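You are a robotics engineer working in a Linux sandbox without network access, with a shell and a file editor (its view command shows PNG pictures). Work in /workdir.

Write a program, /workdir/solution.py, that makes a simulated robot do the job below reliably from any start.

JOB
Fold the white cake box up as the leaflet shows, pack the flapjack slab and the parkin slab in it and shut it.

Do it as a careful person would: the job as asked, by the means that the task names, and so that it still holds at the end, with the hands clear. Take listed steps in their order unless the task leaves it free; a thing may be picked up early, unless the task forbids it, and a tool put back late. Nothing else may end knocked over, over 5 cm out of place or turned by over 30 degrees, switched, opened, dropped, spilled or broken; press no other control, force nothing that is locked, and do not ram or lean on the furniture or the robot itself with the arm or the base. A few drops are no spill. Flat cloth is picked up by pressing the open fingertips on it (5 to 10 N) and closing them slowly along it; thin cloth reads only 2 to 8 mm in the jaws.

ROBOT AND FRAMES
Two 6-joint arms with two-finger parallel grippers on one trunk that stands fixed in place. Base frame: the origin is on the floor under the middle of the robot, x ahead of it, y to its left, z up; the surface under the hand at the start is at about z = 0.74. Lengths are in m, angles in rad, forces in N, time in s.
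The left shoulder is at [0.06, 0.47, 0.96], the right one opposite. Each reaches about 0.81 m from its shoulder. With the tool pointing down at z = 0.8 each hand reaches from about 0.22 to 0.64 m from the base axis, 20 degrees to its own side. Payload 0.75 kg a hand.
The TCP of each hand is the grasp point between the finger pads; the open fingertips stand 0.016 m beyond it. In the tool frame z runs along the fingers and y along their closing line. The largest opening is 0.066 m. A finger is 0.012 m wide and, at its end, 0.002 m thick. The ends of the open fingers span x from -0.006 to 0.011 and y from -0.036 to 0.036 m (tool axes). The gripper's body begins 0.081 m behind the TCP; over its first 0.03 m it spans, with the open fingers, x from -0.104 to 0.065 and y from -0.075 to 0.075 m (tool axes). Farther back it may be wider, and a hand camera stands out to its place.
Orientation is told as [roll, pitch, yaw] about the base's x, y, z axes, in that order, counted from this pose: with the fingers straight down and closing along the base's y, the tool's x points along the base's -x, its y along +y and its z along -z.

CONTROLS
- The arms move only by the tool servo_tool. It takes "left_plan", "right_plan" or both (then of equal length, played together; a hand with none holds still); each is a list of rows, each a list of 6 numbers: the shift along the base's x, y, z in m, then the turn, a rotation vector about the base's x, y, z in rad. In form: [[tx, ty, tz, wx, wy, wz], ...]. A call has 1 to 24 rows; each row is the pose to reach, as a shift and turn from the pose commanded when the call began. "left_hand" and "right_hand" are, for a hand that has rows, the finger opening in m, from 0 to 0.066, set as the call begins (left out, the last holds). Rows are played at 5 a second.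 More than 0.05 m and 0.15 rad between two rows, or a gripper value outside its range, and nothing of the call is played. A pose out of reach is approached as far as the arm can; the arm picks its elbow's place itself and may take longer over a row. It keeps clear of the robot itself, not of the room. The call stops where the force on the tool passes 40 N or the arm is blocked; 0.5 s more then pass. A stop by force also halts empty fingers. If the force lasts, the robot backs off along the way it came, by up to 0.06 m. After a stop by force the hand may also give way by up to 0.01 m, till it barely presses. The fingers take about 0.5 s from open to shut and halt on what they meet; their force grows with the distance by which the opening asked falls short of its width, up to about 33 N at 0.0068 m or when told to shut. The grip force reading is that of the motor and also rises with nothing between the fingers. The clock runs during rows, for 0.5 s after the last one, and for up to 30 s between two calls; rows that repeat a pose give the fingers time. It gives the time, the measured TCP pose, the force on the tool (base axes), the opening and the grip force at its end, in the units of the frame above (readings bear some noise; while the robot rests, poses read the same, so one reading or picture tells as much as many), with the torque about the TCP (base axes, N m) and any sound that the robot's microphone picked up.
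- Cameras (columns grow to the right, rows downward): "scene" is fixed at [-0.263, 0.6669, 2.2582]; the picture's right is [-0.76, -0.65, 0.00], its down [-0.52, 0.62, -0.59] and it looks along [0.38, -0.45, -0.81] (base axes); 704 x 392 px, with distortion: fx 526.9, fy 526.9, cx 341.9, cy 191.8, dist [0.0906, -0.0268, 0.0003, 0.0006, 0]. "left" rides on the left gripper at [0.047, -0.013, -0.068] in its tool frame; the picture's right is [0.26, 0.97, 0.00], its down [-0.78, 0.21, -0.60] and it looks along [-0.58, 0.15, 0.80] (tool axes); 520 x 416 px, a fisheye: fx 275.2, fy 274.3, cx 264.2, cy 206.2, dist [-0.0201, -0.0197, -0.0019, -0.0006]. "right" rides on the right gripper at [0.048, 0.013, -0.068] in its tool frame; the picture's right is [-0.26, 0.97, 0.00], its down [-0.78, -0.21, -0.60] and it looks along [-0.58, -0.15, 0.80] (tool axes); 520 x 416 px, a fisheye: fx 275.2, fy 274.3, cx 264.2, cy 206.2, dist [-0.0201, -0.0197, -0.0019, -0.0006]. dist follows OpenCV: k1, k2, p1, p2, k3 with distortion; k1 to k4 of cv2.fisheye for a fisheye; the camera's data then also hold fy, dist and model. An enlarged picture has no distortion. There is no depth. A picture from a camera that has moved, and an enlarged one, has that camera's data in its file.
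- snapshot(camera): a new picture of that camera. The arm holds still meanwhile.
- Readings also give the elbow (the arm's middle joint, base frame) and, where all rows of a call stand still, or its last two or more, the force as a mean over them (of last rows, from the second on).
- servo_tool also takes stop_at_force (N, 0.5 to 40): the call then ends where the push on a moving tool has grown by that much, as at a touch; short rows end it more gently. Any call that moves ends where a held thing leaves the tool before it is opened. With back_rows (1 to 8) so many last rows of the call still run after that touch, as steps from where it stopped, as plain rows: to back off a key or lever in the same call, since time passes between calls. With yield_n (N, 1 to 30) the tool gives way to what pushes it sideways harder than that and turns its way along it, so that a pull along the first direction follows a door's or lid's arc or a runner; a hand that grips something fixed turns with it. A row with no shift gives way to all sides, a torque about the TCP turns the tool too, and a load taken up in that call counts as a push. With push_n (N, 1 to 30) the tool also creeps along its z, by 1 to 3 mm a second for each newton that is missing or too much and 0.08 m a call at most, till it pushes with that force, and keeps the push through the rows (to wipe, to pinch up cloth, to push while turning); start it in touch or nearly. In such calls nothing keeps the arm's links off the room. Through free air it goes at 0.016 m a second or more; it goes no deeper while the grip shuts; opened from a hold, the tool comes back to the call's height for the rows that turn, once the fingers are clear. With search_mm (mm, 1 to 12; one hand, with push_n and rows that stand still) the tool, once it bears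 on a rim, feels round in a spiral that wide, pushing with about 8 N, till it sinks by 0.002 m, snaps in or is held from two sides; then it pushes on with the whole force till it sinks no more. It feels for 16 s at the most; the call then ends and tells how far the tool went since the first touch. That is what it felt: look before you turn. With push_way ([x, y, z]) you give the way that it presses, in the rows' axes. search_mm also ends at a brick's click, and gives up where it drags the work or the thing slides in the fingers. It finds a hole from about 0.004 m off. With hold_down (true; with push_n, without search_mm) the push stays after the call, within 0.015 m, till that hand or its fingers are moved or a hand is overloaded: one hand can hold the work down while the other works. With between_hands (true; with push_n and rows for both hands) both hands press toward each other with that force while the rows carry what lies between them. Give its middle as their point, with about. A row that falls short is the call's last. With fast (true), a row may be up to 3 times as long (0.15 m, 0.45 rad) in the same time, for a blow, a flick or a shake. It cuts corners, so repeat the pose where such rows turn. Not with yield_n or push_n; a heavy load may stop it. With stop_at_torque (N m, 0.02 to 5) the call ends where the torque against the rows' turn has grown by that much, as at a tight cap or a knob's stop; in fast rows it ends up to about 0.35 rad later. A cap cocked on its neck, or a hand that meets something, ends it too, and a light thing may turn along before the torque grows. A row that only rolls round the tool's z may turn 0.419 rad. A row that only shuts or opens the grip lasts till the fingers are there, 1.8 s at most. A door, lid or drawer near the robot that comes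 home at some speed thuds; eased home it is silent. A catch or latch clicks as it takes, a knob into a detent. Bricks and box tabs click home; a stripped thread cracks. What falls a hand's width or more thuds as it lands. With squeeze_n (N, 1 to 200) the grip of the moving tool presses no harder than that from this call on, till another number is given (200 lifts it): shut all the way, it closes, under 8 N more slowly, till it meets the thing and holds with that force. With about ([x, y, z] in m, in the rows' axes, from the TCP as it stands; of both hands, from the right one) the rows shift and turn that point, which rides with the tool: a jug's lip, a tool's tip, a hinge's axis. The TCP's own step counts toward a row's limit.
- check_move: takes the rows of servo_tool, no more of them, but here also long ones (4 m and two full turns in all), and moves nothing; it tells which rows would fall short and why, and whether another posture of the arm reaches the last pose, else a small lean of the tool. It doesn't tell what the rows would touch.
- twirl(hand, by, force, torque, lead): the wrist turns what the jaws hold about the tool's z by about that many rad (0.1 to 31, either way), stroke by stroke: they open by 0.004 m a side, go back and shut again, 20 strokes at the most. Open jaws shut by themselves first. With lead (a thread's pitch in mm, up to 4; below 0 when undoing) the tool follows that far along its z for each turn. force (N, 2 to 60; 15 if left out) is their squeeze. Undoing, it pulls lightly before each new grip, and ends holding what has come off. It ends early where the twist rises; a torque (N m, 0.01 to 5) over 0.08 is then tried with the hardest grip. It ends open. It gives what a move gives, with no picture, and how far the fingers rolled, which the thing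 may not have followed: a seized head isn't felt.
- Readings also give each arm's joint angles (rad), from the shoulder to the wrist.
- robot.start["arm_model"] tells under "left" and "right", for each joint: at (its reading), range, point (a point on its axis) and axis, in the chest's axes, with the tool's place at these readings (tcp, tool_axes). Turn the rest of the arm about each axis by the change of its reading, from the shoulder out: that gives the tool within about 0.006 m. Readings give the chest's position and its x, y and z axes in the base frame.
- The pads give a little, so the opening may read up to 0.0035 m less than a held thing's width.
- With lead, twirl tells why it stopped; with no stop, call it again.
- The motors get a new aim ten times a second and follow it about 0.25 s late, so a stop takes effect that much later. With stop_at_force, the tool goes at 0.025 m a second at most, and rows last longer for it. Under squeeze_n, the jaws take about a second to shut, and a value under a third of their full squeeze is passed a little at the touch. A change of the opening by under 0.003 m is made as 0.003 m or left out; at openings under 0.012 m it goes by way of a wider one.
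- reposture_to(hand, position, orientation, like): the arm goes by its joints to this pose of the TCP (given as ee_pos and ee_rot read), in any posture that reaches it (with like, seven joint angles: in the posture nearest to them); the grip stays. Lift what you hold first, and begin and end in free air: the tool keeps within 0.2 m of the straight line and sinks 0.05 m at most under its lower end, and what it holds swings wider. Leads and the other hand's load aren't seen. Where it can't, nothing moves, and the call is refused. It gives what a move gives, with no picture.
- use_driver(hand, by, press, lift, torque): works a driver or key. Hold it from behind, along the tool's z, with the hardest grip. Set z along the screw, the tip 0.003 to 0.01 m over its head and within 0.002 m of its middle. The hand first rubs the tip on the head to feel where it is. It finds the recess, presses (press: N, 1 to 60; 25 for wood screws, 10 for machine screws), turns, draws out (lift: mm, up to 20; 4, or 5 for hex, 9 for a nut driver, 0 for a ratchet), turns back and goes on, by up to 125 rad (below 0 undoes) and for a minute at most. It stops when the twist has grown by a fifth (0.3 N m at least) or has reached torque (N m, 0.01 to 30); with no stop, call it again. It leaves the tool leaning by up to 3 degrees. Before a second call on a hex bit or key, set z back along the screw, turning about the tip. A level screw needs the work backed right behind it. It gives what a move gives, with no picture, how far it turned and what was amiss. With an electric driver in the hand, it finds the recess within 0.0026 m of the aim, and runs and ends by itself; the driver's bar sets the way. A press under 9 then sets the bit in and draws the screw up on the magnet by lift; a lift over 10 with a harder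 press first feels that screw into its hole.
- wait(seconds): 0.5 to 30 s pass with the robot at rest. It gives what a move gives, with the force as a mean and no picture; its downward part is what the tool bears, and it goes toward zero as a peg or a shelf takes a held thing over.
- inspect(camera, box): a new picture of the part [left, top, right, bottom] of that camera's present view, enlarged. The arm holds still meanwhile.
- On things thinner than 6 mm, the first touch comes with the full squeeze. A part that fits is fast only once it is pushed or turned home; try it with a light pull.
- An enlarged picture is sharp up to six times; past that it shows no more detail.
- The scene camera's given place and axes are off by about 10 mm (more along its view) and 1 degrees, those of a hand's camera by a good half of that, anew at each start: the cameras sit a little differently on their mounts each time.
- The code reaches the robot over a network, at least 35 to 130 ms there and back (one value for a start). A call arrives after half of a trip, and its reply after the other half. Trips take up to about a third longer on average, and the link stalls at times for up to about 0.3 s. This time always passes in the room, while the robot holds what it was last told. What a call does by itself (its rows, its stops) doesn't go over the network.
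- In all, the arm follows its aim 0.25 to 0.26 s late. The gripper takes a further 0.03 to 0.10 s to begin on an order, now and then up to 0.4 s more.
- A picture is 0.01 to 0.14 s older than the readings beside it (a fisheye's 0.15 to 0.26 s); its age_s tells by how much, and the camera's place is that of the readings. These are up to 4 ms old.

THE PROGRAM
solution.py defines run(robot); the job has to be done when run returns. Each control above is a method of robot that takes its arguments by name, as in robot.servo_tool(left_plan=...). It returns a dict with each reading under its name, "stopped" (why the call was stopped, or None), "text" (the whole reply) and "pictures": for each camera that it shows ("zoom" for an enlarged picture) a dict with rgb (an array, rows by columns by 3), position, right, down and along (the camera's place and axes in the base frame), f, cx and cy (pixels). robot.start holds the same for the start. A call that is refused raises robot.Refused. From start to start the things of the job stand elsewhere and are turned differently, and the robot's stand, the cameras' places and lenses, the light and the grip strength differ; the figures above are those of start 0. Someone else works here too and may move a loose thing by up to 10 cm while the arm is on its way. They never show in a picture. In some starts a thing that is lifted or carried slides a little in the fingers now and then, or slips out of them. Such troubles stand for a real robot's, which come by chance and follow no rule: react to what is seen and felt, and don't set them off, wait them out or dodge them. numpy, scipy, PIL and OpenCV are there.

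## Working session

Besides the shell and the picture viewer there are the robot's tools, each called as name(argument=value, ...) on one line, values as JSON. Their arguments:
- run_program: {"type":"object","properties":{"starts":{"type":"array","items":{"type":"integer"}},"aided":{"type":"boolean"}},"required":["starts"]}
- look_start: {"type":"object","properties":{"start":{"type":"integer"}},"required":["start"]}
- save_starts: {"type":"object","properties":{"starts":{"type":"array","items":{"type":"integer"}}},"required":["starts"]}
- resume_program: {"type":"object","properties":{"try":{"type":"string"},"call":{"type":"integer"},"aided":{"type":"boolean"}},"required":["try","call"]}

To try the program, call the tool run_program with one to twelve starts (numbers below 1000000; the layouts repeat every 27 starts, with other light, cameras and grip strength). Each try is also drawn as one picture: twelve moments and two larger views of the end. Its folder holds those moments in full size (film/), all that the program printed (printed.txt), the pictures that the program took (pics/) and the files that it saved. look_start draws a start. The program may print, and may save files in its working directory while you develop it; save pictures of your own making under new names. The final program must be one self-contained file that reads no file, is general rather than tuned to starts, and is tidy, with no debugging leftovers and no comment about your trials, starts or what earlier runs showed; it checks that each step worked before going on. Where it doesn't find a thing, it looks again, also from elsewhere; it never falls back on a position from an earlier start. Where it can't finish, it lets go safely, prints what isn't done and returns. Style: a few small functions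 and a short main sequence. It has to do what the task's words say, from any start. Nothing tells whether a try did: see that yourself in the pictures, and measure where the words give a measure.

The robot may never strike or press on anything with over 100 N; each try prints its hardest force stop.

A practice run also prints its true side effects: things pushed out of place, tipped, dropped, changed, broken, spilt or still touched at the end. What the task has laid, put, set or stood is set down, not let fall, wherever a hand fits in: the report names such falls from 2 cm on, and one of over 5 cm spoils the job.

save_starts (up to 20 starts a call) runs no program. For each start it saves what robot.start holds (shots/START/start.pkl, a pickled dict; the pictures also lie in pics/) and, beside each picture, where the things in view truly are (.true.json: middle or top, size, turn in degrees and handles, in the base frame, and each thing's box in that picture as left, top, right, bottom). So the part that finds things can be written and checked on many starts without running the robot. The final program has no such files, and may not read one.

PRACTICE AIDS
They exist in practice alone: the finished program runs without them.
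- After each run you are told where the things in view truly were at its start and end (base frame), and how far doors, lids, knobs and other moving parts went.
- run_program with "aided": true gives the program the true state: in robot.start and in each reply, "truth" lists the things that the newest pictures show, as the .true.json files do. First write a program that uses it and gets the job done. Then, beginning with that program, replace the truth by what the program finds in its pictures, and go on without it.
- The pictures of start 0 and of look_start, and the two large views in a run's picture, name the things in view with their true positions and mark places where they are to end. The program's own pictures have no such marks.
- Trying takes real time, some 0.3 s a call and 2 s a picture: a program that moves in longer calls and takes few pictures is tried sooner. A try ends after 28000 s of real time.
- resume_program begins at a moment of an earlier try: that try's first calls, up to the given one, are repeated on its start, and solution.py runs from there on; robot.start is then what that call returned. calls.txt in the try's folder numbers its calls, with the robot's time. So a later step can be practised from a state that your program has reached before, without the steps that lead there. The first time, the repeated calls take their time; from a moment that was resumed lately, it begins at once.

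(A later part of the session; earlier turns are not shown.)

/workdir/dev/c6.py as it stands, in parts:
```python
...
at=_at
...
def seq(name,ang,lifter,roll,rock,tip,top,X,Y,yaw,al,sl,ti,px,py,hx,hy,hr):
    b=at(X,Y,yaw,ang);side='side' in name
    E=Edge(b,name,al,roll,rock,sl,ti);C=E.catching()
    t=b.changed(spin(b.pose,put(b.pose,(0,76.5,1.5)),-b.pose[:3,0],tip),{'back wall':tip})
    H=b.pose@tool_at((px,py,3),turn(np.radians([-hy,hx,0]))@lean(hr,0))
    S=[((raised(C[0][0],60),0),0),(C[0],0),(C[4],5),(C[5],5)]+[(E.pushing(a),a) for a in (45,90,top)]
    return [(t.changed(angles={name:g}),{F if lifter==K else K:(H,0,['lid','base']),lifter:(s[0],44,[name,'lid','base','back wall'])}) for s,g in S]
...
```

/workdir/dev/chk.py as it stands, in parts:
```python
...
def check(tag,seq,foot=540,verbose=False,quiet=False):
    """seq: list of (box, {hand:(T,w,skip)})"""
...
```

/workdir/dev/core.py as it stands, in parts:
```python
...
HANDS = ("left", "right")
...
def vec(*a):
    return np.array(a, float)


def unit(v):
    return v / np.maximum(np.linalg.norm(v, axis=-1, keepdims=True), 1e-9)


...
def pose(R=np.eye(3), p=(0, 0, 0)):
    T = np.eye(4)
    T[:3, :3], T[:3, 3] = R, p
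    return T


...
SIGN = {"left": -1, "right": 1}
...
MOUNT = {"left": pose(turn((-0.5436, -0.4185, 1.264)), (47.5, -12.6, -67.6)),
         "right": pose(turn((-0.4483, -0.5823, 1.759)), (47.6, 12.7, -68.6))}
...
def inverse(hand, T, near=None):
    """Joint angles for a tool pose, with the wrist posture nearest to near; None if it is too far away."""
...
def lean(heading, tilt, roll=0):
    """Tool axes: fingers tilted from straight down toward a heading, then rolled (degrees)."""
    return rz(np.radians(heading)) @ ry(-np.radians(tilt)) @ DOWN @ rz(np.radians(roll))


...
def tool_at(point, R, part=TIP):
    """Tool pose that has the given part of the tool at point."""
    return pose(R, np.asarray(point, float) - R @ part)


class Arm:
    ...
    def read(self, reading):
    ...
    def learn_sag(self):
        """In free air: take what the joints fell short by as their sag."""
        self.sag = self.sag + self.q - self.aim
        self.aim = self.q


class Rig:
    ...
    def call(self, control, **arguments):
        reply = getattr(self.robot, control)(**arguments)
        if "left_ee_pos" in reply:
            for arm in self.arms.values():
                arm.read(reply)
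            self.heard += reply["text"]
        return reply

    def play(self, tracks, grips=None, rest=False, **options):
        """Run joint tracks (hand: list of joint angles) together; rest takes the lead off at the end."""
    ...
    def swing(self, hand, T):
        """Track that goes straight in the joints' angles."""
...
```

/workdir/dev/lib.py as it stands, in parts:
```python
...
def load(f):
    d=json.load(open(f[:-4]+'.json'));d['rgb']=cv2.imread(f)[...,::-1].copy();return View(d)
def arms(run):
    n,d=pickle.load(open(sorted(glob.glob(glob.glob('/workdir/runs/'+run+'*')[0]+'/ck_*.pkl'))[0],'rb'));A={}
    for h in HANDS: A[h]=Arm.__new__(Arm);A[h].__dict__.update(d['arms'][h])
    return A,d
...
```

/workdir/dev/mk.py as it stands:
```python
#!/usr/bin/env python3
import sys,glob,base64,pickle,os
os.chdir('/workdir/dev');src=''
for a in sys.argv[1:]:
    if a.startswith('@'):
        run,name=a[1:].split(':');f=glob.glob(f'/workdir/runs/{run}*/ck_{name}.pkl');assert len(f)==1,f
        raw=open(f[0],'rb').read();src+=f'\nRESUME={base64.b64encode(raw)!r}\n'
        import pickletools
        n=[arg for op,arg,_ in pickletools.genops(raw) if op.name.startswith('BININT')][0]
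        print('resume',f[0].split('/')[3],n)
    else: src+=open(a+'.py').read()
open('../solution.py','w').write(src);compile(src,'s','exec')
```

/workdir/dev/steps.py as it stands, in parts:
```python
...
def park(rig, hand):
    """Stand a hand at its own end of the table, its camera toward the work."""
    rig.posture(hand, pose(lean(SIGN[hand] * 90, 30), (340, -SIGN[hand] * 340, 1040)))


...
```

View /tmp/m.png

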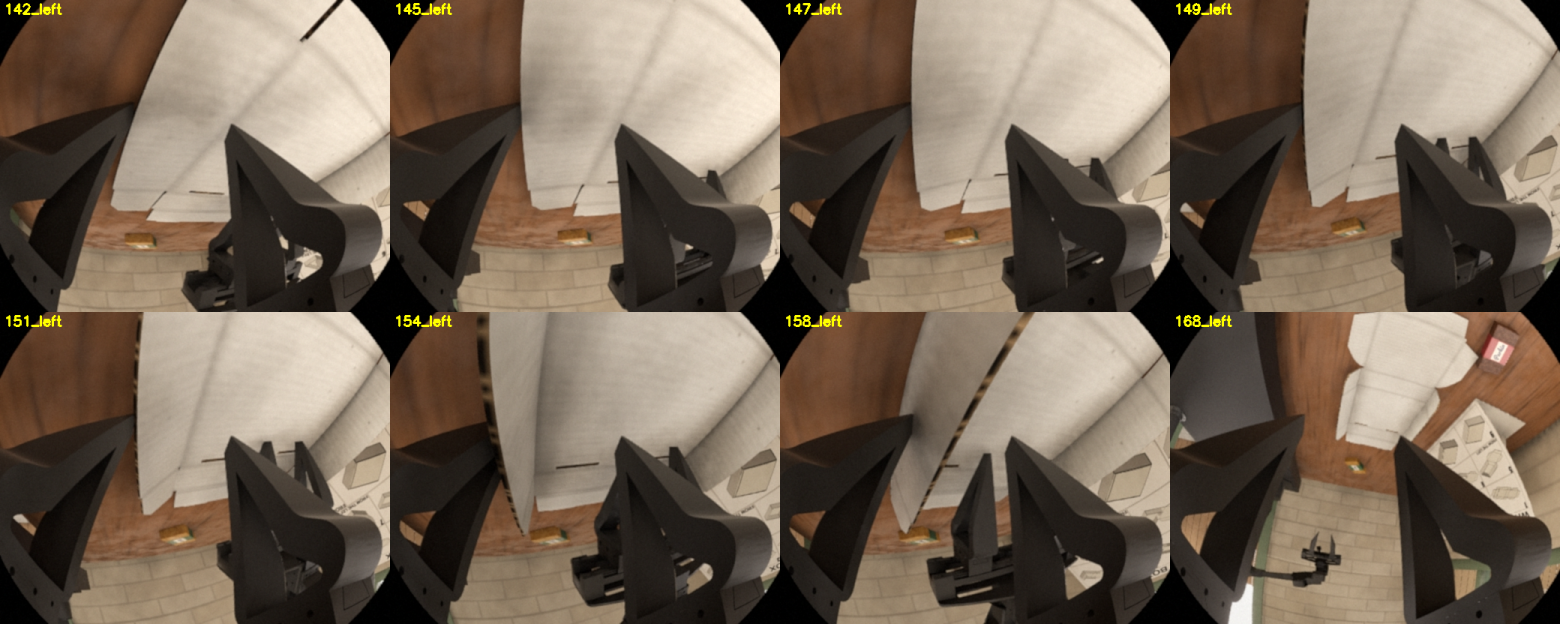

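```bash
cd /workdir/dev; cat > c12.py <<'E'
exec(open('/workdir/dev/c6.py').read().split("def seq(")[0])
import pickle,glob
# joint postures used in work
for run in ('031','033','034','040','042','043','044','045','049','051'):
    f=glob.glob(f'/workdir/runs/{run}*/log.pkl')
    if not f: continue
    for n,name,k,r in pickle.load(open(f[0],'rb')):
        if name=='reposture_to' and abs(k['like'][0]-0.08)>.02: print(run,k['hand'][0],np.degrees(np.delete(k['like'],2)),end=' | ')
    print()
b=at(400,0,0)
for h in HANDS:
  s=SIGN[h]
  for heading,tilt,roll,dist,y in((58,15,0,240,-20),(100,25,70,210,0),(100,35,120,190,-30),(20,25,120,200,20),(20,20,-100,200,0),(75,25,-120,200,20),(90,15,-60,230,0),(90,40,180,200,0)):
        R=lean(s*heading,tilt,s*roll);look=R@unit(vec(-0.3,0,0.95));target=vec(390,0,740)+vec(0,-s*(y+20),0)
        T=tool_at(target-look*dist,R,MOUNT[h][:3,3]);q=inverse(h,T)
        if h=='left': print(T[:3,3],q if q is None else np.degrees(q),end=' ');check('',[(b,{h:(T,66,[])})],505)
E
python3 c12.py
```

```text
031 r [ 23.  18. 111.  -0.  51.  82.] | 031 r [  6. -14. 114.  30.  78. -90.] | 031 r [  19.   23.  124. -103.  -46.  136.] | 
033 r [ 19.  23. 124.  77.  46. -44.] | 033 r [  6. -14. 114.  30.  78. -90.] | 
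034 r [ 53.  39.  69.  -0.  73. -37.] | 034 r [  6. -14. 114.  30.  78. -90.] | 034 r [52. 40. 71. -0. 70. 52.] | 034 l [ 45.  41.  74.  22.  39. -41.] | 034 l [  58.   28.  100. -139.  -37.   97.] | 034 r [  6. -14. 114.  30.  78. -90.] | 
040 l [ 46.  31.  98.  52.  36. 126.] | 040 r [ 24.  17. 127.  74.  42. -38.] | 040 r [  6. -14. 114.  30.  78. -90.] | 040 r [59. 42. 73. 15. 40. 51.] | 040 l [ 36.  46.  65.   7.  80. 111.] | 040 r [  6. -14. 114.  30.  78. -90.] | 040 r [46. 44. 71. 19. 39. 48.] | 040 l [ 62.  33.  89. -10.  57. -11.] | 040 r [  6. -14. 114.  30.  78. -90.] | 040 r [  45.   42.   71.   16.   53. -104.] | 040 l [40. 33. 88. 10. 52. 47.] | 040 r [  6. -14. 114.  30.  78. -90.] | 
042 r [46. 44. 71. 19. 39. 48.] | 042 l [ 62.  34.  86. -10.  59. -10.] | 042 r [  6. -14. 114.  30.  78. -90.] | 
043 r [46. 44. 71. 19. 39. 48.] | 043 l [ 62.  33.  89. -10.  57. -11.] | 043 r [  6. -14. 114.  30.  78. -90.] | 
044 r [ 51.  40.  74.  14.  50. -96.] | 044 l [ 41.  25. 102.  11.  46.  45.] | 044 r [  6. -14. 114.  30.  78. -90.] | 044 r [ 55.  46.  54. -22. 110.  52.] | 044 r [ 43.  21.  99.  -0.  60. -47.] | 044 r [  6. -14. 114.  30.  78. -90.] | 
045 r [ 42.  23. 101.  -0.  57.  43.] | 045 r [  6. -14. 114.  30.  78. -90.] | 045 l [14. 38. 76.  9. 65. 97.] | 045 r [ 2. 34. 83. -0. 57.  2.] | 045 r [  6. -14. 114.  30.  78. -90.] | 
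049 l [  13.   -9.  134. -113.  -51.  -38.] | 
051 r [  6. -14. 114.  30.  78. -90.] | 051 r [ 49.   5. 107.  52.  29. -85.] | 051 l [ 39.  27.  57.   8.  82. 121.] | 051 r [  6. -14. 114.  30.  78. -90.] | 051 r [ 51.  17.  83.  41.  40. -76.] | 051 l [67. 17. 77. -9. 65.  3.] | 051 r [  6. -14. 114.  30.  78. -90.] | 
[366.  62. 889.] [53. 26. 88.  2. 51. -6.]  bleaf=-21@0
[392.  92. 853.] [40. 30. 92. 29. 49. -7.]  bleaf=-21@0
[388.  62. 830.] [40. 34. 93. 46. 43. 29.]  bleaf=-21@0
[331.  43. 850.] [  64.   28.   96.  -27.   41. -178.]  Lroom=-3@0j6 bleaf=-21@0
[367.  39. 861.] [ 59.  31.  86. -17.  48. -51.]  bleaf=-21@0
[385.  76. 859.] [  46.   26.   97.   20.   36. -163.]  Lroom=11@0j6 bleaf=-21@0
[415.  59. 887.] [  45.   35.   73.   12.   62. -109.]  bleaf=-21@0
[377.  89. 842.] [ 38.  27. 107.  61.  35.  80.]  bleaf=-21@0
```

```bash
cd /workdir/dev; cat > c12.py <<'E'
exec(open('/workdir/dev/c6.py').read().split("def seq(")[0])
b=at(380,0,0)
for h in HANDS:
  s=SIGN[h]
  for p,heading,tilt,roll in (((340,340,1040),90,30,0),((365,70,910),58,15,0),((415,70,890),90,15,-60),((390,95,860),100,25,70),((375,95,850),90,40,180),((345,50,860),20,20,55),((365,45,860),20,20,-100),((390,200,880),-90,15,180)):
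        T=pose(lean(s*heading,tilt,s*roll),vec(*p)*(1,-s,1));q=inverse(h,T);C=T@MOUNT[h];d=T[:3,:3]@unit(vec(-.25,0,.95))
        if h=='left': print(np.degrees(q),C[:3,3]+d*(740-C[2,3])/d[2],end=' ');check('',[(b,{h:(T,66,[])})],505)
E
python3 c12.py
```

```text
[  6. -14. 114.  31.  78. -90.] [327.  83. 740.]  bleaf=-4@0
[52. 23. 88.  2. 54. -7.] [388.   9. 740.]  bleaf=-4@0
[  44.   33.   76.   12.   61. -110.] [399.  36. 740.]  bleaf=-4@0
[40. 28. 93. 29. 49. -7.] [380.  24. 740.]  bleaf=-4@0
[ 38.  25. 108.  60.  36.  81.] [388.  11. 740.]  bleaf=-4@0
[ 61.  28.  92. -18.  46. 107.] [398.  27. 740.]  bleaf=-4@0
[ 59.  30.  88. -17.  48. -51.] [393.  34. 740.]  bleaf=-4@0
[ 44.  27.  88. -11.  76. -42.] [377. 229. 740.]  bleaf=-4@0
```

```bash
cd /workdir/dev; cat > e30.py <<'E'
LOOKS = [((340, 340, 1040), 90, 30, 0), ((365, 70, 910), 58, 15, 0), ((415, 70, 890), 90, 15, -60), ((365, 45, 860), 20, 20, -100),
         ((390, 95, 860), 100, 25, 70), ((375, 95, 850), 90, 40, 180), ((345, 50, 860), 20, 20, 55), ((390, 110, 900), -90, 12, 180)]
@guarded
def run(rig):
    out=[];T0={t['name']:t for t in rig.robot.start['truth']}
    def snap(c,tag):
        r=rig.call('snapshot',camera=c);out.append((tag,c,r['pictures'][c],rig.arms[c].q if c!='scene' else None,r.get('truth'),rig.arms[c].opening if c!='scene' else None))
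        for t in r.get('truth',[]): T0[t['name']]=t
    def go(h,T): 
        tr=rig.swing(h,T);rig.play({h:tr+tr[-1:]*2},rest=True);rig.arms[h].learn_sag()
    for h in HANDS: park(rig,h)
    snap('scene','scene')
    for h in HANDS:
        s=SIGN[h]
        for k,(p,heading,tilt,roll) in enumerate(LOOKS):
            if k: go(h,pose(lean(s*heading,tilt,s*roll),vec(*p)*(1,-s,1)))
            snap(h,k)
        go(h,pose(lean(s*90,30),(340,-s*340,1040)));park(rig,h);snap(h,'again')
    snap('scene','scene2')
    for h,n in (('left','parkin slab'),('right','flapjack slab')):
        s=SIGN[h];go(h,pose(lean(0,0),(440,-s*370,1000)));snap(h,'over')
        go(h,pose(lean(0,0),(*vec(*T0[n]['centre'][:2])*1000,870)));snap(h,'slab')
        go(h,pose(lean(0,0),(440,-s*370,1000)))
    snap('scene','scene3')
    pickle.dump((rig.robot.start,out),open('views.pkl','wb'))
E
./mk.py core see box track steps dbg e30
```

```text
(no output)
```

run_program(starts=[0,5,7,12,14,18,23,25], aided=true)

```text
start 0: the program ran to its end; ended at 95 s after 53 calls; force stops 0; side effects: none; picture: runs/052_start0/film.png
truly, at the start (base frame, m): white cake box middle [0.319, -0.126, 0.741], turned -31.0 degrees; flapjack slab middle [0.408, -0.459, 0.75], turned -51.0 degrees; white cake box inside top [0.32, -0.125, 0.743], turned -31.0 degrees; parkin slab middle [0.585, 0.229, 0.75], turned 87.0 degrees; white cake box left lid wing middle [0.339, 0.094, 0.741], turned to 0.0 degrees (shut 90.0, open 0.0); white cake box lid middle [0.42, 0.042, 0.741], turned to 0.0 degrees (shut 90.0, open 0.0); white cake box left back ear middle [0.28, 0.014, 0.741], turned to 0.0 degrees (shut 90.0, open 0.0); white cake box back wall middle [0.371, -0.04, 0.741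], turned to -0.0 degrees (shut 90.0, open 0.0); white cake box lid flap middle [0.466, 0.12, 0.741], turned to 0.0 degrees (shut 90.0, open 0.0); white cake box right front ear middle [0.357, -0.268, 0.741], turned to -0.0 degrees (shut 90.0, open 0.0); white cake box right lid wing middle [0.503, -0.004, 0.741], turned to 0.0 degrees (shut 90.0, open 0.0); white cake box front wall middle [0.267, -0.213, 0.741], turned to -0.0 degrees (shut 90.0, open 0.0); white cake box left side middle [0.228, -0.072, 0.741], turned to -0.0 degrees (shut 90.0, open 0.0); white cake box wall top middle [0.253, -0.236, 0.741], turned to -0.0 degrees (shut 90.0, open 0.0); white cake box right side middle [0.41, -0.181, 0.741], turned to -0.0 degrees (shut 90.0, open 0.0); white cake box inner wall middle [0.239, -0.26, 0.741], turned to 0.0 degrees (shut 90.0, open 0.0)
truly, at the end (base frame, m): white cake box middle [0.319, -0.126, 0.741], turned -31.0 degrees; flapjack slab middle [0.408, -0.459, 0.75], turned -51.0 degrees; white cake box inside top [0.32, -0.125, 0.743], turned -31.0 degrees; parkin slab middle [0.585, 0.229, 0.75], turned 87.0 degrees; white cake box right front ear middle [0.357, -0.268, 0.741], turned to -0.0 degrees (shut 90.0, open 0.0); white cake box right side middle [0.41, -0.181, 0.741], turned to -0.0 degrees (shut 90.0, open 0.0); box leaflet middle [0.66, -0.16, 0.873], turned -91.0 degrees; white cake box inner wall middle [0.239, -0.26, 0.741], turned to 0.0 degrees (shut 90.0, open 0.0); white cake box wall top middle [0.253, -0.236, 0.741], turned to -0.0 degrees (shut 90.0, open 0.0); white cake box front wall middle [0.267, -0.213, 0.741], turned to -0.0 degrees (shut 90.0, open 0.0); white cake box lid flap middle [0.466, 0.12, 0.741],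 turned to 0.0 degrees (shut 90.0, open 0.0); white cake box right back ear middle [0.461, -0.095, 0.741], turned to 0.0 degrees (shut 90.0, open 0.0); white cake box left lid wing middle [0.339, 0.094, 0.741], turned to 0.0 degrees (shut 90.0, open 0.0); white cake box lid middle [0.42, 0.042, 0.741], turned to 0.0 degrees (shut 90.0, open 0.0); white cake box back wall middle [0.371, -0.04, 0.741], turned to -0.0 degrees (shut 90.0, open 0.0)
truly, parts that move: white cake box left lid wing turns from 90 (shut) to 0 (open) degrees: 0 at the start, 0 to 0 on the way, 0 at the end; white cake box lid turns from 90 (shut) to 0 (open) degrees: 0 at the start, 0 to 0 on the way, 0 at the end; white cake box left back ear turns from 90 (shut) to 0 (open) degrees: 0 at the start, 0 to 0 on the way, 0 at the end; white cake box back wall turns from 90 (shut) to 0 (open) degrees: -0 at the start, -0 to -0 on the way, -0 at the end; white cake box lid flap turns from 90 (shut) to 0 (open) degrees: 0 at the start, 0 to 0 on the way, 0 at the end; white cake box right front ear turns from 90 (shut) to 0 (open) degrees: -0 at the start, -0 to -0 on the way, -0 at the end; white cake box right lid wing turns from 90 (shut) to 0 (open) degrees: 0 at the start, 0 to 0 on the way, 0 at the end; white cake box front wall turns from 90 (shut) to 0 (open) degrees: -0 at the start, -0 to -0 on the way, -0 at the end

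start 5: the program ran to its end; ended at 93 s after 53 calls; force stops 0; side effects: none; picture: runs/052_start5/film.png
truly, at the start (base frame, m): white cake box middle [0.473, -0.015, 0.741], turned -8.0 degrees; flapjack slab middle [0.458, -0.288, 0.75], turned -129.0 degrees; white cake box inside top [0.474, -0.013, 0.743], turned -8.0 degrees; parkin slab middle [0.383, 0.352, 0.75], turned 42.0 degrees; white cake box left back ear middle [0.383, 0.099, 0.741], turned to 0.0 degrees (shut 90.0, open 0.0); white cake box left lid wing middle [0.407, 0.196, 0.741], turned to 0.0 degrees (shut 90.0, open 0.0); white cake box left side middle [0.369, 0.0, 0.741], turned to -0.0 degrees (shut 90.0, open 0.0); white cake box back wall middle [0.488, 0.085, 0.741], turned to -0.0 degrees (shut 90.0, open 0.0); white cake box lid middle [0.501, 0.179, 0.741], turned to 0.0 degrees (shut 90.0, open 0.0); white cake box left front ear middle [0.354, -0.101, 0.741], turned to -0.0 degrees (shut 90.0, open 0.0); white cake box lid flap middle [0.514, 0.269, 0.741], turned to 0.0 degrees (shut 90.0, open 0.0); white cake box wall top middle [0.455, -0.142, 0.741], turned to -0.0 degrees (shut 90.0, open 0.0); white cake box front wall middle [0.459, -0.115, 0.741], turned to -0.0 degrees (shut 90.0, open 0.0); white cake box inner wall middle [0.451, -0.169, 0.741], turned to 0.0 degrees (shut 90.0, open 0.0); white cake box right back ear middle [0.592, 0.069, 0.741], turned to 0.0 degrees (shut 90.0, open 0.0); white cake box right lid wing middle [0.596, 0.169, 0.741], turned to 0.0 degrees (shut 90.0, open 0.0)
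truly, at the end (base frame, m): white cake box middle [0.473, -0.015, 0.741], turned -8.0 degrees; flapjack slab middle [0.458, -0.288, 0.75], turned -129.0 degrees; white cake box inside top [0.474, -0.013, 0.743], turned -8.0 degrees; parkin slab middle [0.383, 0.352, 0.75], turned 42.0 degrees; white cake box lid flap middle [0.514, 0.269, 0.741], turned to 0.0 degrees (shut 90.0, open 0.0); white cake box left lid wing middle [0.407, 0.196, 0.741], turned to 0.0 degrees (shut 90.0, open 0.0); white cake box lid middle [0.501, 0.179, 0.741], turned to 0.0 degrees (shut 90.0, open 0.0); white cake box inner wall middle [0.451, -0.169, 0.741], turned to 0.0 degrees (shut 90.0, open 0.0); white cake box wall top middle [0.455, -0.142, 0.741], turned to -0.0 degrees (shut 90.0, open 0.0); white cake box right lid wing middle [0.596, 0.169, 0.741], turned to 0.0 degrees (shut 90.0, open 0.0); white cake box front wall middle [0.459, -0.115, 0.741], turned to -0.0 degrees (shut 90.0, open 0.0); white cake box right front ear middle [0.563, -0.131, 0.741], turned to -0.0 degrees (shut 90.0, open 0.0); white cake box left back ear middle [0.383, 0.099, 0.741], turned to 0.0 degrees (shut 90.0, open 0.0); white cake box left front ear middle [0.354, -0.101, 0.741], turned to -0.0 degrees (shut 90.0, open 0.0); white cake box back wall middle [0.488, 0.085, 0.741], turned to -0.0 degrees (shut 90.0, open 0.0); box leaflet middle [0.776, 0.205, 0.873], turned -76.0 degrees
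truly, parts that move: white cake box left back ear turns from 90 (shut) to 0 (open) degrees: 0 at the start, 0 to 0 on the way, 0 at the end; white cake box left lid wing turns from 90 (shut) to 0 (open) degrees: 0 at the start, 0 to 0 on the way, 0 at the end; white cake box left side turns from 90 (shut) to 0 (open) degrees: -0 at the start, -0 to -0 on the way, -0 at the end; white cake box back wall turns from 90 (shut) to 0 (open) degrees: -0 at the start, -0 to -0 on the way, -0 at the end; white cake box lid turns from 90 (shut) to 0 (open) degrees: 0 at the start, 0 to 0 on the way, 0 at the end; white cake box left front ear turns from 90 (shut) to 0 (open) degrees: -0 at the start, -0 to -0 on the way, -0 at the end; white cake box lid flap turns from 90 (shut) to 0 (open) degrees: 0 at the start, 0 to 0 on the way, 0 at the end; white cake box wall top turns from 90 (shut) to 0 (open) degrees: -0 at the start, -0 to -0 on the way, -0 at the end

start 7: the program ran to its end; ended at 96 s after 53 calls; force stops 0; side effects: none; picture: runs/052_start7/film.png
truly, at the start (base frame, m): white cake box middle [0.326, 0.155, 0.741], turned -158.0 degrees; flapjack slab middle [0.391, -0.247, 0.75], turned -146.0 degrees; white cake box inside top [0.327, 0.153, 0.743], turned -158.0 degrees; parkin slab middle [0.587, 0.352, 0.75], turned -70.0 degrees; white cake box left front ear middle [0.385, 0.289, 0.741], turned to -0.0 degrees (shut 90.0, open 0.0); white cake box left side middle [0.424, 0.194, 0.741], turned to -0.0 degrees (shut 90.0, open 0.0); white cake box right lid wing middle [0.312, -0.066, 0.741], turned to 0.0 degrees (shut 90.0, open 0.0); white cake box wall top middle [0.278, 0.273, 0.741], turned to -0.0 degrees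 (shut 90.0, open 0.0); white cake box front wall middle [0.288, 0.248, 0.741], turned to -0.0 degrees (shut 90.0, open 0.0); white cake box inner wall middle [0.268, 0.298, 0.741], turned to 0.0 degrees (shut 90.0, open 0.0); white cake box right back ear middle [0.266, 0.022, 0.741], turned to 0.0 degrees (shut 90.0, open 0.0); white cake box lid middle [0.399, -0.027, 0.741], turned to 0.0 degrees (shut 90.0, open 0.0); white cake box back wall middle [0.364, 0.061, 0.741], turned to -0.0 degrees (shut 90.0, open 0.0); white cake box lid flap middle [0.433, -0.112, 0.741], turned to 0.0 degrees (shut 90.0, open 0.0); white cake box left back ear middle [0.461, 0.101, 0.741], turned to 0.0 degrees (shut 90.0, open 0.0); white cake box right side middle [0.228, 0.115, 0.741], turned to 0.0 degrees (shut 90.0, open 0.0)
truly, at the end (base frame, m): white cake box middle [0.326, 0.155, 0.741], turned -158.0 degrees; flapjack slab middle [0.391, -0.247, 0.75], turned -146.0 degrees; white cake box inside top [0.327, 0.153, 0.743], turned -158.0 degrees; parkin slab middle [0.587, 0.352, 0.75], turned -70.0 degrees; white cake box left front ear middle [0.385, 0.289, 0.741], turned to -0.0 degrees (shut 90.0, open 0.0); white cake box left side middle [0.424, 0.194, 0.741], turned to -0.0 degrees (shut 90.0, open 0.0); white cake box inner wall middle [0.268, 0.298, 0.741], turned to 0.0 degrees (shut 90.0, open 0.0); white cake box wall top middle [0.278, 0.273, 0.741], turned to -0.0 degrees (shut 90.0, open 0.0); white cake box front wall middle [0.288, 0.248, 0.741], turned to -0.0 degrees (shut 90.0, open 0.0); white cake box lid flap middle [0.433, -0.112, 0.741], turned to 0.0 degrees (shut 90.0, open 0.0); white cake box left back ear middle [0.461, 0.101, 0.741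], turned to 0.0 degrees (shut 90.0, open 0.0); white cake box right front ear middle [0.19, 0.21, 0.741], turned to -0.0 degrees (shut 90.0, open 0.0); white cake box back wall middle [0.364, 0.061, 0.741], turned to -0.0 degrees (shut 90.0, open 0.0); white cake box right lid wing middle [0.312, -0.066, 0.741], turned to 0.0 degrees (shut 90.0, open 0.0); white cake box right side middle [0.228, 0.115, 0.741], turned to 0.0 degrees (shut 90.0, open 0.0); white cake box lid middle [0.399, -0.027, 0.741], turned to 0.0 degrees (shut 90.0, open 0.0)
truly, parts that move: white cake box left front ear turns from 90 (shut) to 0 (open) degrees: -0 at the start, -0 to -0 on the way, -0 at the end; white cake box left side turns from 90 (shut) to 0 (open) degrees: -0 at the start, -0 to -0 on the way, -0 at the end; white cake box right lid wing turns from 90 (shut) to 0 (open) degrees: 0 at the start, 0 to 0 on the way, 0 at the end; white cake box wall top turns from 90 (shut) to 0 (open) degrees: -0 at the start, -0 to -0 on the way, -0 at the end; white cake box front wall turns from 90 (shut) to 0 (open) degrees: -0 at the start, -0 to -0 on the way, -0 at the end; white cake box inner wall turns from 90 (shut) to 0 (open) degrees: 0 at the start, 0 to 0 on the way, 0 at the end; white cake box right back ear turns from 90 (shut) to 0 (open) degrees: 0 at the start, 0 to 0 on the way, 0 at the end; white cake box lid turns from 90 (shut) to 0 (open) degrees: 0 at the start, 0 to 0 on the way, 0 at the end

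start 12: the program ran to its end; ended at 97 s after 53 calls; force stops 0; side effects: none; picture: runs/052_start12/film.png
truly, at the start (base frame, m): white cake box middle [0.405, -0.085, 0.741], turned 42.0 degrees; flapjack slab middle [0.329, -0.375, 0.75], turned -51.0 degrees; white cake box inside top [0.404, -0.084, 0.743], turned 42.0 degrees; parkin slab middle [0.498, 0.231, 0.75], turned -92.0 degrees; white cake box right lid wing middle [0.344, 0.127, 0.741], turned to 0.0 degrees (shut 90.0, open 0.0); white cake box right back ear middle [0.417, 0.06, 0.741], turned to 0.0 degrees (shut 90.0, open 0.0); white cake box back wall middle [0.338, -0.01, 0.741], turned to -0.0 degrees (shut 90.0, open 0.0); white cake box lid middle [0.274, 0.061, 0.741], turned to -0.0 degrees (shut 90.0, open 0.0); white cake box lid flap middle [0.214, 0.129, 0.741], turned to 0.0 degrees (shut 90.0, open 0.0); white cake box left front ear middle [0.395, -0.232, 0.741], turned to -0.0 degrees (shut 90.0, open 0.0); white cake box right side middle [0.484, -0.015, 0.741], turned to -0.0 degrees (shut 90.0, open 0.0); white cake box left lid wing middle [0.201, 0.0, 0.741], turned to 0.0 degrees (shut 90.0, open 0.0); white cake box left side middle [0.326, -0.156, 0.741], turned to 0.0 degrees (shut 90.0, open 0.0); white cake box left back ear middle [0.26, -0.081, 0.741], turned to 0.0 degrees (shut 90.0, open 0.0); white cake box front wall middle [0.472, -0.161, 0.741], turned to -0.0 degrees (shut 90.0, open 0.0); white cake box wall top middle [0.49, -0.181, 0.741], turned to -0.0 degrees (shut 90.0, open 0.0)
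truly, at the end (base frame, m): white cake box middle [0.405, -0.085, 0.741], turned 42.0 degrees; flapjack slab middle [0.329, -0.375, 0.75], turned -51.0 degrees; white cake box inside top [0.404, -0.084, 0.743], turned 42.0 degrees; parkin slab middle [0.498, 0.231, 0.75], turned -92.0 degrees; white cake box left front ear middle [0.395, -0.232, 0.741], turned to -0.0 degrees (shut 90.0, open 0.0); white cake box inner wall middle [0.508, -0.201, 0.741], turned to 0.0 degrees (shut 90.0, open 0.0); white cake box wall top middle [0.49, -0.181, 0.741], turned to -0.0 degrees (shut 90.0, open 0.0); white cake box front wall middle [0.472, -0.161, 0.741], turned to -0.0 degrees (shut 90.0, open 0.0); white cake box left side middle [0.326, -0.156, 0.741], turned to 0.0 degrees (shut 90.0, open 0.0); white cake box right lid wing middle [0.344, 0.127, 0.741], turned to 0.0 degrees (shut 90.0, open 0.0); box leaflet middle [0.699, -0.125, 0.873], turned -94.0 degrees; white cake box right front ear middle [0.552, -0.092, 0.741], turned to -0.0 degrees (shut 90.0, open 0.0); white cake box right back ear middle [0.417, 0.06, 0.741], turned to 0.0 degrees (shut 90.0, open 0.0); white cake box lid flap middle [0.214, 0.129, 0.741], turned to 0.0 degrees (shut 90.0, open 0.0); white cake box left back ear middle [0.26, -0.081, 0.741], turned to 0.0 degrees (shut 90.0, open 0.0); white cake box lid middle [0.274, 0.061, 0.741], turned to -0.0 degrees (shut 90.0, open 0.0)
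truly, parts that move: white cake box right lid wing turns from 90 (shut) to 0 (open) degrees: 0 at the start, 0 to 0 on the way, 0 at the end; white cake box right back ear turns from 90 (shut) to 0 (open) degrees: 0 at the start, 0 to 0 on the way, 0 at the end; white cake box back wall turns from 90 (shut) to 0 (open) degrees: -0 at the start, -0 to -0 on the way, -0 at the end; white cake box lid turns from 90 (shut) to 0 (open) degrees: -0 at the start, -0 to -0 on the way, -0 at the end; white cake box lid flap turns from 90 (shut) to 0 (open) degrees: 0 at the start, 0 to 0 on the way, 0 at the end; white cake box left front ear turns from 90 (shut) to 0 (open) degrees: -0 at the start, -0 to -0 on the way, -0 at the end; white cake box right side turns from 90 (shut) to 0 (open) degrees: -0 at the start, -0 to -0 on the way, -0 at the end; white cake box left lid wing turns from 90 (shut) to 0 (open) degrees: 0 at the start, 0 to 0 on the way, 0 at the end

start 14: the program ran to its end; ended at 92 s after 53 calls; force stops 0; side effects: none; picture: runs/052_start14/film.png
truly, at the start (base frame, m): white cake box middle [0.431, 0.036, 0.741], turned 108.0 degrees; flapjack slab middle [0.528, -0.381, 0.75], turned 112.0 degrees; white cake box inside top [0.429, 0.035, 0.743], turned 108.0 degrees; parkin slab middle [0.44, 0.287, 0.75], turned -109.0 degrees; white cake box left back ear middle [0.369, -0.096, 0.741], turned to 0.0 degrees (shut 90.0, open 0.0); white cake box right side middle [0.398, 0.136, 0.741], turned to 0.0 degrees (shut 90.0, open 0.0); white cake box left lid wing middle [0.272, -0.118, 0.741], turned to 0.0 degrees (shut 90.0, open 0.0); white cake box right back ear middle [0.303, 0.104, 0.741], turned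 to 0.0 degrees (shut 90.0, open 0.0); white cake box left side middle [0.465, -0.064, 0.741], turned to -0.0 degrees (shut 90.0, open 0.0); white cake box right front ear middle [0.495, 0.168, 0.741], turned to -0.0 degrees (shut 90.0, open 0.0); white cake box back wall middle [0.335, 0.004, 0.741], turned to -0.0 degrees (shut 90.0, open 0.0); white cake box lid middle [0.245, -0.026, 0.741], turned to 0.0 degrees (shut 90.0, open 0.0); white cake box front wall middle [0.527, 0.068, 0.741], turned to -0.0 degrees (shut 90.0, open 0.0); white cake box right lid wing middle [0.212, 0.063, 0.741], turned to 0.0 degrees (shut 90.0, open 0.0); white cake box left front ear middle [0.562, -0.032, 0.741], turned to -0.0 degrees (shut 90.0, open 0.0); white cake box wall top middle [0.553, 0.076, 0.741], turned to -0.0 degrees (shut 90.0, open 0.0)
truly, at the end (base frame, m): white cake box middle [0.431, 0.036, 0.741], turned 108.0 degrees; flapjack slab middle [0.528, -0.381, 0.75], turned 112.0 degrees; white cake box inside top [0.429, 0.035, 0.743], turned 108.0 degrees; parkin slab middle [0.44, 0.287, 0.75], turned -109.0 degrees; white cake box right front ear middle [0.495, 0.168, 0.741], turned to -0.0 degrees (shut 90.0, open 0.0); white cake box right side middle [0.398, 0.136, 0.741], turned to 0.0 degrees (shut 90.0, open 0.0); white cake box left back ear middle [0.369, -0.096, 0.741], turned to 0.0 degrees (shut 90.0, open 0.0); white cake box right back ear middle [0.303, 0.104, 0.741], turned to 0.0 degrees (shut 90.0, open 0.0); white cake box left lid wing middle [0.272, -0.118, 0.741], turned to 0.0 degrees (shut 90.0, open 0.0); white cake box left side middle [0.465, -0.064, 0.741], turned to -0.0 degrees (shut 90.0, open 0.0); white cake box front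 wall middle [0.527, 0.068, 0.741], turned to -0.0 degrees (shut 90.0, open 0.0); white cake box wall top middle [0.553, 0.076, 0.741], turned to -0.0 degrees (shut 90.0, open 0.0); white cake box inner wall middle [0.578, 0.085, 0.741], turned to 0.0 degrees (shut 90.0, open 0.0); white cake box left front ear middle [0.562, -0.032, 0.741], turned to -0.0 degrees (shut 90.0, open 0.0)
truly, parts that move: white cake box left back ear turns from 90 (shut) to 0 (open) degrees: 0 at the start, 0 to 0 on the way, 0 at the end; white cake box right side turns from 90 (shut) to 0 (open) degrees: 0 at the start, 0 to 0 on the way, 0 at the end; white cake box left lid wing turns from 90 (shut) to 0 (open) degrees: 0 at the start, 0 to 0 on the way, 0 at the end; white cake box right back ear turns from 90 (shut) to 0 (open) degrees: 0 at the start, 0 to 0 on the way, 0 at the end; white cake box left side turns from 90 (shut) to 0 (open) degrees: -0 at the start, -0 to -0 on the way, -0 at the end; white cake box right front ear turns from 90 (shut) to 0 (open) degrees: -0 at the start, -0 to -0 on the way, -0 at the end; white cake box back wall turns from 90 (shut) to 0 (open) degrees: -0 at the start, -0 to -0 on the way, -0 at the end; white cake box lid turns from 90 (shut) to 0 (open) degrees: 0 at the start, 0 to 0 on the way, 0 at the end

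start 18: the program ran to its end; ended at 93 s after 53 calls; force stops 0; side effects: none; picture: runs/052_start18/film.png
truly, at the start (base frame, m): white cake box middle [0.441, -0.113, 0.741], turned 65.0 degrees; flapjack slab middle [0.5, -0.369, 0.75], turned -59.0 degrees; white cake box inside top [0.439, -0.112, 0.743], turned 65.0 degrees; parkin slab middle [0.355, 0.343, 0.75], turned -2.0 degrees; white cake box right lid wing middle [0.301, 0.058, 0.741], turned to 0.0 degrees (shut 90.0, open 0.0); white cake box right back ear middle [0.395, 0.025, 0.741], turned to 0.0 degrees (shut 90.0, open 0.0); white cake box left side middle [0.396, -0.209, 0.741], turned to 0.0 degrees (shut 90.0, open 0.0); white cake box left back ear middle [0.305, -0.166, 0.741], turned to 0.0 degrees (shut 90.0, open 0.0); white cake box left front ear middle [0.489, -0.252, 0.741], turned to -0.0 degrees (shut 90.0, open 0.0); white cake box lid middle [0.263, -0.03, 0.741], turned to -0.0 degrees (shut 90.0, open 0.0); white cake box back wall middle [0.349, -0.07, 0.741], turned to -0.0 degrees (shut 90.0, open 0.0); white cake box right side middle [0.485, -0.017, 0.741], turned to -0.0 degrees (shut 90.0, open 0.0); white cake box lid flap middle [0.18, 0.009, 0.741], turned to -0.0 degrees (shut 90.0, open 0.0); white cake box front wall middle [0.532, -0.156, 0.741], turned to -0.0 degrees (shut 90.0, open 0.0); white cake box left lid wing middle [0.22, -0.115, 0.741], turned to 0.0 degrees (shut 90.0, open 0.0); white cake box wall top middle [0.557, -0.167, 0.741], turned to 0.0 degrees (shut 90.0, open 0.0)
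truly, at the end (base frame, m): white cake box middle [0.441, -0.113, 0.741], turned 65.0 degrees; flapjack slab middle [0.5, -0.369, 0.75], turned -59.0 degrees; white cake box inside top [0.439, -0.112, 0.743], turned 65.0 degrees; parkin slab middle [0.355, 0.343, 0.75], turned -2.0 degrees; white cake box left front ear middle [0.489, -0.252, 0.741], turned to -0.0 degrees (shut 90.0, open 0.0); white cake box left side middle [0.396, -0.209, 0.741], turned to 0.0 degrees (shut 90.0, open 0.0); white cake box front wall middle [0.532, -0.156, 0.741], turned to -0.0 degrees (shut 90.0, open 0.0); white cake box wall top middle [0.557, -0.167, 0.741], turned to 0.0 degrees (shut 90.0, open 0.0); white cake box inner wall middle [0.581, -0.179, 0.741], turned to 0.0 degrees (shut 90.0, open 0.0); white cake box left back ear middle [0.305, -0.166, 0.741], turned to 0.0 degrees (shut 90.0, open 0.0); white cake box back wall middle [0.349, -0.07, 0.741], turned to -0.0 degrees (shut 90.0, open 0.0); white cake box left lid wing middle [0.22, -0.115, 0.741], turned to 0.0 degrees (shut 90.0, open 0.0); white cake box right front ear middle [0.578, -0.061, 0.741], turned to -0.0 degrees (shut 90.0, open 0.0); white cake box right lid wing middle [0.301, 0.058, 0.741], turned to 0.0 degrees (shut 90.0, open 0.0); white cake box right back ear middle [0.395, 0.025, 0.741], turned to 0.0 degrees (shut 90.0, open 0.0); white cake box right side middle [0.485, -0.017, 0.741], turned to -0.0 degrees (shut 90.0, open 0.0)
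truly, parts that move: white cake box right lid wing turns from 90 (shut) to 0 (open) degrees: 0 at the start, 0 to 0 on the way, 0 at the end; white cake box right back ear turns from 90 (shut) to 0 (open) degrees: 0 at the start, 0 to 0 on the way, 0 at the end; white cake box left side turns from 90 (shut) to 0 (open) degrees: 0 at the start, 0 to 0 on the way, 0 at the end; white cake box left back ear turns from 90 (shut) to 0 (open) degrees: 0 at the start, 0 to 0 on the way, 0 at the end; white cake box left front ear turns from 90 (shut) to 0 (open) degrees: -0 at the start, -0 to -0 on the way, -0 at the end; white cake box lid turns from 90 (shut) to 0 (open) degrees: -0 at the start, -0 to -0 on the way, -0 at the end; white cake box back wall turns from 90 (shut) to 0 (open) degrees: -0 at the start, -0 to -0 on the way, -0 at the end; white cake box right side turns from 90 (shut) to 0 (open) degrees: -0 at the start, -0 to -0 on the way, -0 at the end

start 23: the program ran to its end; ended at 96 s after 53 calls; force stops 0; side effects: none; picture: runs/052_start23/film.png
truly, at the start (base frame, m): white cake box middle [0.316, -0.016, 0.741], turned -27.0 degrees; flapjack slab middle [0.494, -0.253, 0.75], turned 76.0 degrees; white cake box inside top [0.317, -0.015, 0.743], turned -27.0 degrees; parkin slab middle [0.251, 0.413, 0.75], turned -105.0 degrees; white cake box front wall middle [0.271, -0.106, 0.741], turned to -0.0 degrees (shut 90.0, open 0.0); white cake box right front ear middle [0.365, -0.155, 0.741], turned to -0.0 degrees (shut 90.0, open 0.0); white cake box wall top middle [0.259, -0.131, 0.741], turned to -0.0 degrees (shut 90.0, open 0.0); white cake box right side middle [0.411, -0.063, 0.741], turned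 to -0.0 degrees (shut 90.0, open 0.0); white cake box inner wall middle [0.247, -0.155, 0.741], turned to 0.0 degrees (shut 90.0, open 0.0); white cake box left front ear middle [0.176, -0.06, 0.741], turned to -0.0 degrees (shut 90.0, open 0.0); white cake box left side middle [0.222, 0.031, 0.741], turned to -0.0 degrees (shut 90.0, open 0.0); white cake box right back ear middle [0.456, 0.026, 0.741], turned to 0.0 degrees (shut 90.0, open 0.0); white cake box back wall middle [0.362, 0.074, 0.741], turned to -0.0 degrees (shut 90.0, open 0.0); white cake box left back ear middle [0.267, 0.121, 0.741], turned to 0.0 degrees (shut 90.0, open 0.0); white cake box left lid wing middle [0.321, 0.205, 0.741], turned to 0.0 degrees (shut 90.0, open 0.0); white cake box lid middle [0.404, 0.159, 0.741], turned to 0.0 degrees (shut 90.0, open 0.0)
truly, at the end (base frame, m): white cake box middle [0.316, -0.016, 0.741], turned -27.0 degrees; flapjack slab middle [0.494, -0.253, 0.75], turned 76.0 degrees; white cake box inside top [0.317, -0.015, 0.743], turned -27.0 degrees; parkin slab middle [0.251, 0.413, 0.75], turned -105.0 degrees; white cake box lid flap middle [0.445, 0.241, 0.741], turned to 0.0 degrees (shut 90.0, open 0.0); white cake box left lid wing middle [0.321, 0.205, 0.741], turned to 0.0 degrees (shut 90.0, open 0.0); white cake box lid middle [0.404, 0.159, 0.741], turned to 0.0 degrees (shut 90.0, open 0.0); white cake box right front ear middle [0.365, -0.155, 0.741], turned to -0.0 degrees (shut 90.0, open 0.0); white cake box right lid wing middle [0.491, 0.119, 0.741], turned to 0.0 degrees (shut 90.0, open 0.0); white cake box inner wall middle [0.247, -0.155, 0.741], turned to 0.0 degrees (shut 90.0, open 0.0); box leaflet middle [0.635, 0.072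, 0.873], turned -85.0 degrees; white cake box left back ear middle [0.267, 0.121, 0.741], turned to 0.0 degrees (shut 90.0, open 0.0); white cake box wall top middle [0.259, -0.131, 0.741], turned to -0.0 degrees (shut 90.0, open 0.0); white cake box back wall middle [0.362, 0.074, 0.741], turned to -0.0 degrees (shut 90.0, open 0.0); white cake box right side middle [0.411, -0.063, 0.741], turned to -0.0 degrees (shut 90.0, open 0.0); white cake box front wall middle [0.271, -0.106, 0.741], turned to -0.0 degrees (shut 90.0, open 0.0)
truly, parts that move: white cake box front wall turns from 90 (shut) to 0 (open) degrees: -0 at the start, -0 to -0 on the way, -0 at the end; white cake box right front ear turns from 90 (shut) to 0 (open) degrees: -0 at the start, -0 to -0 on the way, -0 at the end; white cake box wall top turns from 90 (shut) to 0 (open) degrees: -0 at the start, -0 to -0 on the way, -0 at the end; white cake box right side turns from 90 (shut) to 0 (open) degrees: -0 at the start, -0 to -0 on the way, -0 at the end; white cake box inner wall turns from 90 (shut) to 0 (open) degrees: 0 at the start, 0 to 0 on the way, 0 at the end; white cake box left front ear turns from 90 (shut) to 0 (open) degrees: -0 at the start, -0 to -0 on the way, -0 at the end; white cake box left side turns from 90 (shut) to 0 (open) degrees: -0 at the start, -0 to -0 on the way, -0 at the end; white cake box right back ear turns from 90 (shut) to 0 (open) degrees: 0 at the start, 0 to 0 on the way, 0 at the end

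start 25: the program ran to its end; ended at 95 s after 53 calls; force stops 0; side effects: none; picture: runs/052_start25/film.png
truly, at the start (base frame, m): white cake box middle [0.317, 0.057, 0.741], turned -160.0 degrees; flapjack slab middle [0.496, -0.326, 0.75], turned 169.0 degrees; white cake box inside top [0.317, 0.055, 0.743], turned -160.0 degrees; parkin slab middle [0.431, 0.324, 0.75], turned 2.0 degrees; white cake box back wall middle [0.352, -0.038, 0.741], turned to -0.0 degrees (shut 90.0, open 0.0); white cake box lid middle [0.385, -0.127, 0.741], turned to 0.0 degrees (shut 90.0, open 0.0); white cake box right back ear middle [0.253, -0.074, 0.741], turned to 0.0 degrees (shut 90.0, open 0.0); white cake box right lid wing middle [0.297, -0.163, 0.741], turned to 0.0 degrees (shut 90.0, open 0.0); white cake box left back ear middle [0.45, -0.001, 0.741], turned to 0.0 degrees (shut 90.0, open 0.0); white cake box left lid wing middle [0.475, -0.097, 0.741], turned to 0.0 degrees (shut 90.0, open 0.0); white cake box front wall middle [0.281, 0.151, 0.741], turned to -0.0 degrees (shut 90.0, open 0.0); white cake box lid flap middle [0.416, -0.213, 0.741], turned to 0.0 degrees (shut 90.0, open 0.0); white cake box wall top middle [0.272, 0.177, 0.741], turned to -0.0 degrees (shut 90.0, open 0.0); white cake box right side middle [0.217, 0.02, 0.741], turned to -0.0 degrees (shut 90.0, open 0.0); white cake box inner wall middle [0.262, 0.202, 0.741], turned to 0.0 degrees (shut 90.0, open 0.0); white cake box left front ear middle [0.38, 0.189, 0.741], turned to -0.0 degrees (shut 90.0, open 0.0)
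truly, at the end (base frame, m): white cake box middle [0.317, 0.057, 0.741], turned -160.0 degrees; flapjack slab middle [0.496, -0.326, 0.75], turned 169.0 degrees; white cake box inside top [0.317, 0.055, 0.743], turned -160.0 degrees; parkin slab middle [0.431, 0.324, 0.75], turned 2.0 degrees; white cake box lid flap middle [0.416, -0.213, 0.741], turned to 0.0 degrees (shut 90.0, open 0.0); white cake box left front ear middle [0.38, 0.189, 0.741], turned to -0.0 degrees (shut 90.0, open 0.0); white cake box inner wall middle [0.262, 0.202, 0.741], turned to 0.0 degrees (shut 90.0, open 0.0); white cake box lid middle [0.385, -0.127, 0.741], turned to 0.0 degrees (shut 90.0, open 0.0); white cake box right lid wing middle [0.297, -0.163, 0.741], turned to 0.0 degrees (shut 90.0, open 0.0); white cake box wall top middle [0.272, 0.177, 0.741], turned to -0.0 degrees (shut 90.0, open 0.0); white cake box front wall middle [0.281, 0.151, 0.741], turned to -0.0 degrees (shut 90.0, open 0.0); white cake box left side middle [0.416, 0.093, 0.741], turned to -0.0 degrees (shut 90.0, open 0.0); white cake box left lid wing middle [0.475, -0.097, 0.741], turned to 0.0 degrees (shut 90.0, open 0.0); box leaflet middle [0.619, 0.05, 0.873], turned -83.0 degrees; white cake box back wall middle [0.352, -0.038, 0.741], turned to -0.0 degrees (shut 90.0, open 0.0); white cake box right back ear middle [0.253, -0.074, 0.741], turned to 0.0 degrees (shut 90.0, open 0.0)
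truly, parts that move: white cake box back wall turns from 90 (shut) to 0 (open) degrees: -0 at the start, -0 to -0 on the way, -0 at the end; white cake box lid turns from 90 (shut) to 0 (open) degrees: 0 at the start, 0 to 0 on the way, 0 at the end; white cake box right back ear turns from 90 (shut) to 0 (open) degrees: 0 at the start, 0 to 0 on the way, 0 at the end; white cake box right lid wing turns from 90 (shut) to 0 (open) degrees: 0 at the start, 0 to 0 on the way, 0 at the end; white cake box left back ear turns from 90 (shut) to 0 (open) degrees: 0 at the start, 0 to 0 on the way, 0 at the end; white cake box left lid wing turns from 90 (shut) to 0 (open) degrees: 0 at the start, 0 to 0 on the way, 0 at the end; white cake box front wall turns from 90 (shut) to 0 (open) degrees: -0 at the start, -0 to -0 on the way, -0 at the end; white cake box lid flap turns from 90 (shut) to 0 (open) degrees: 0 at the start, 0 to 0 on the way, 0 at the end
```

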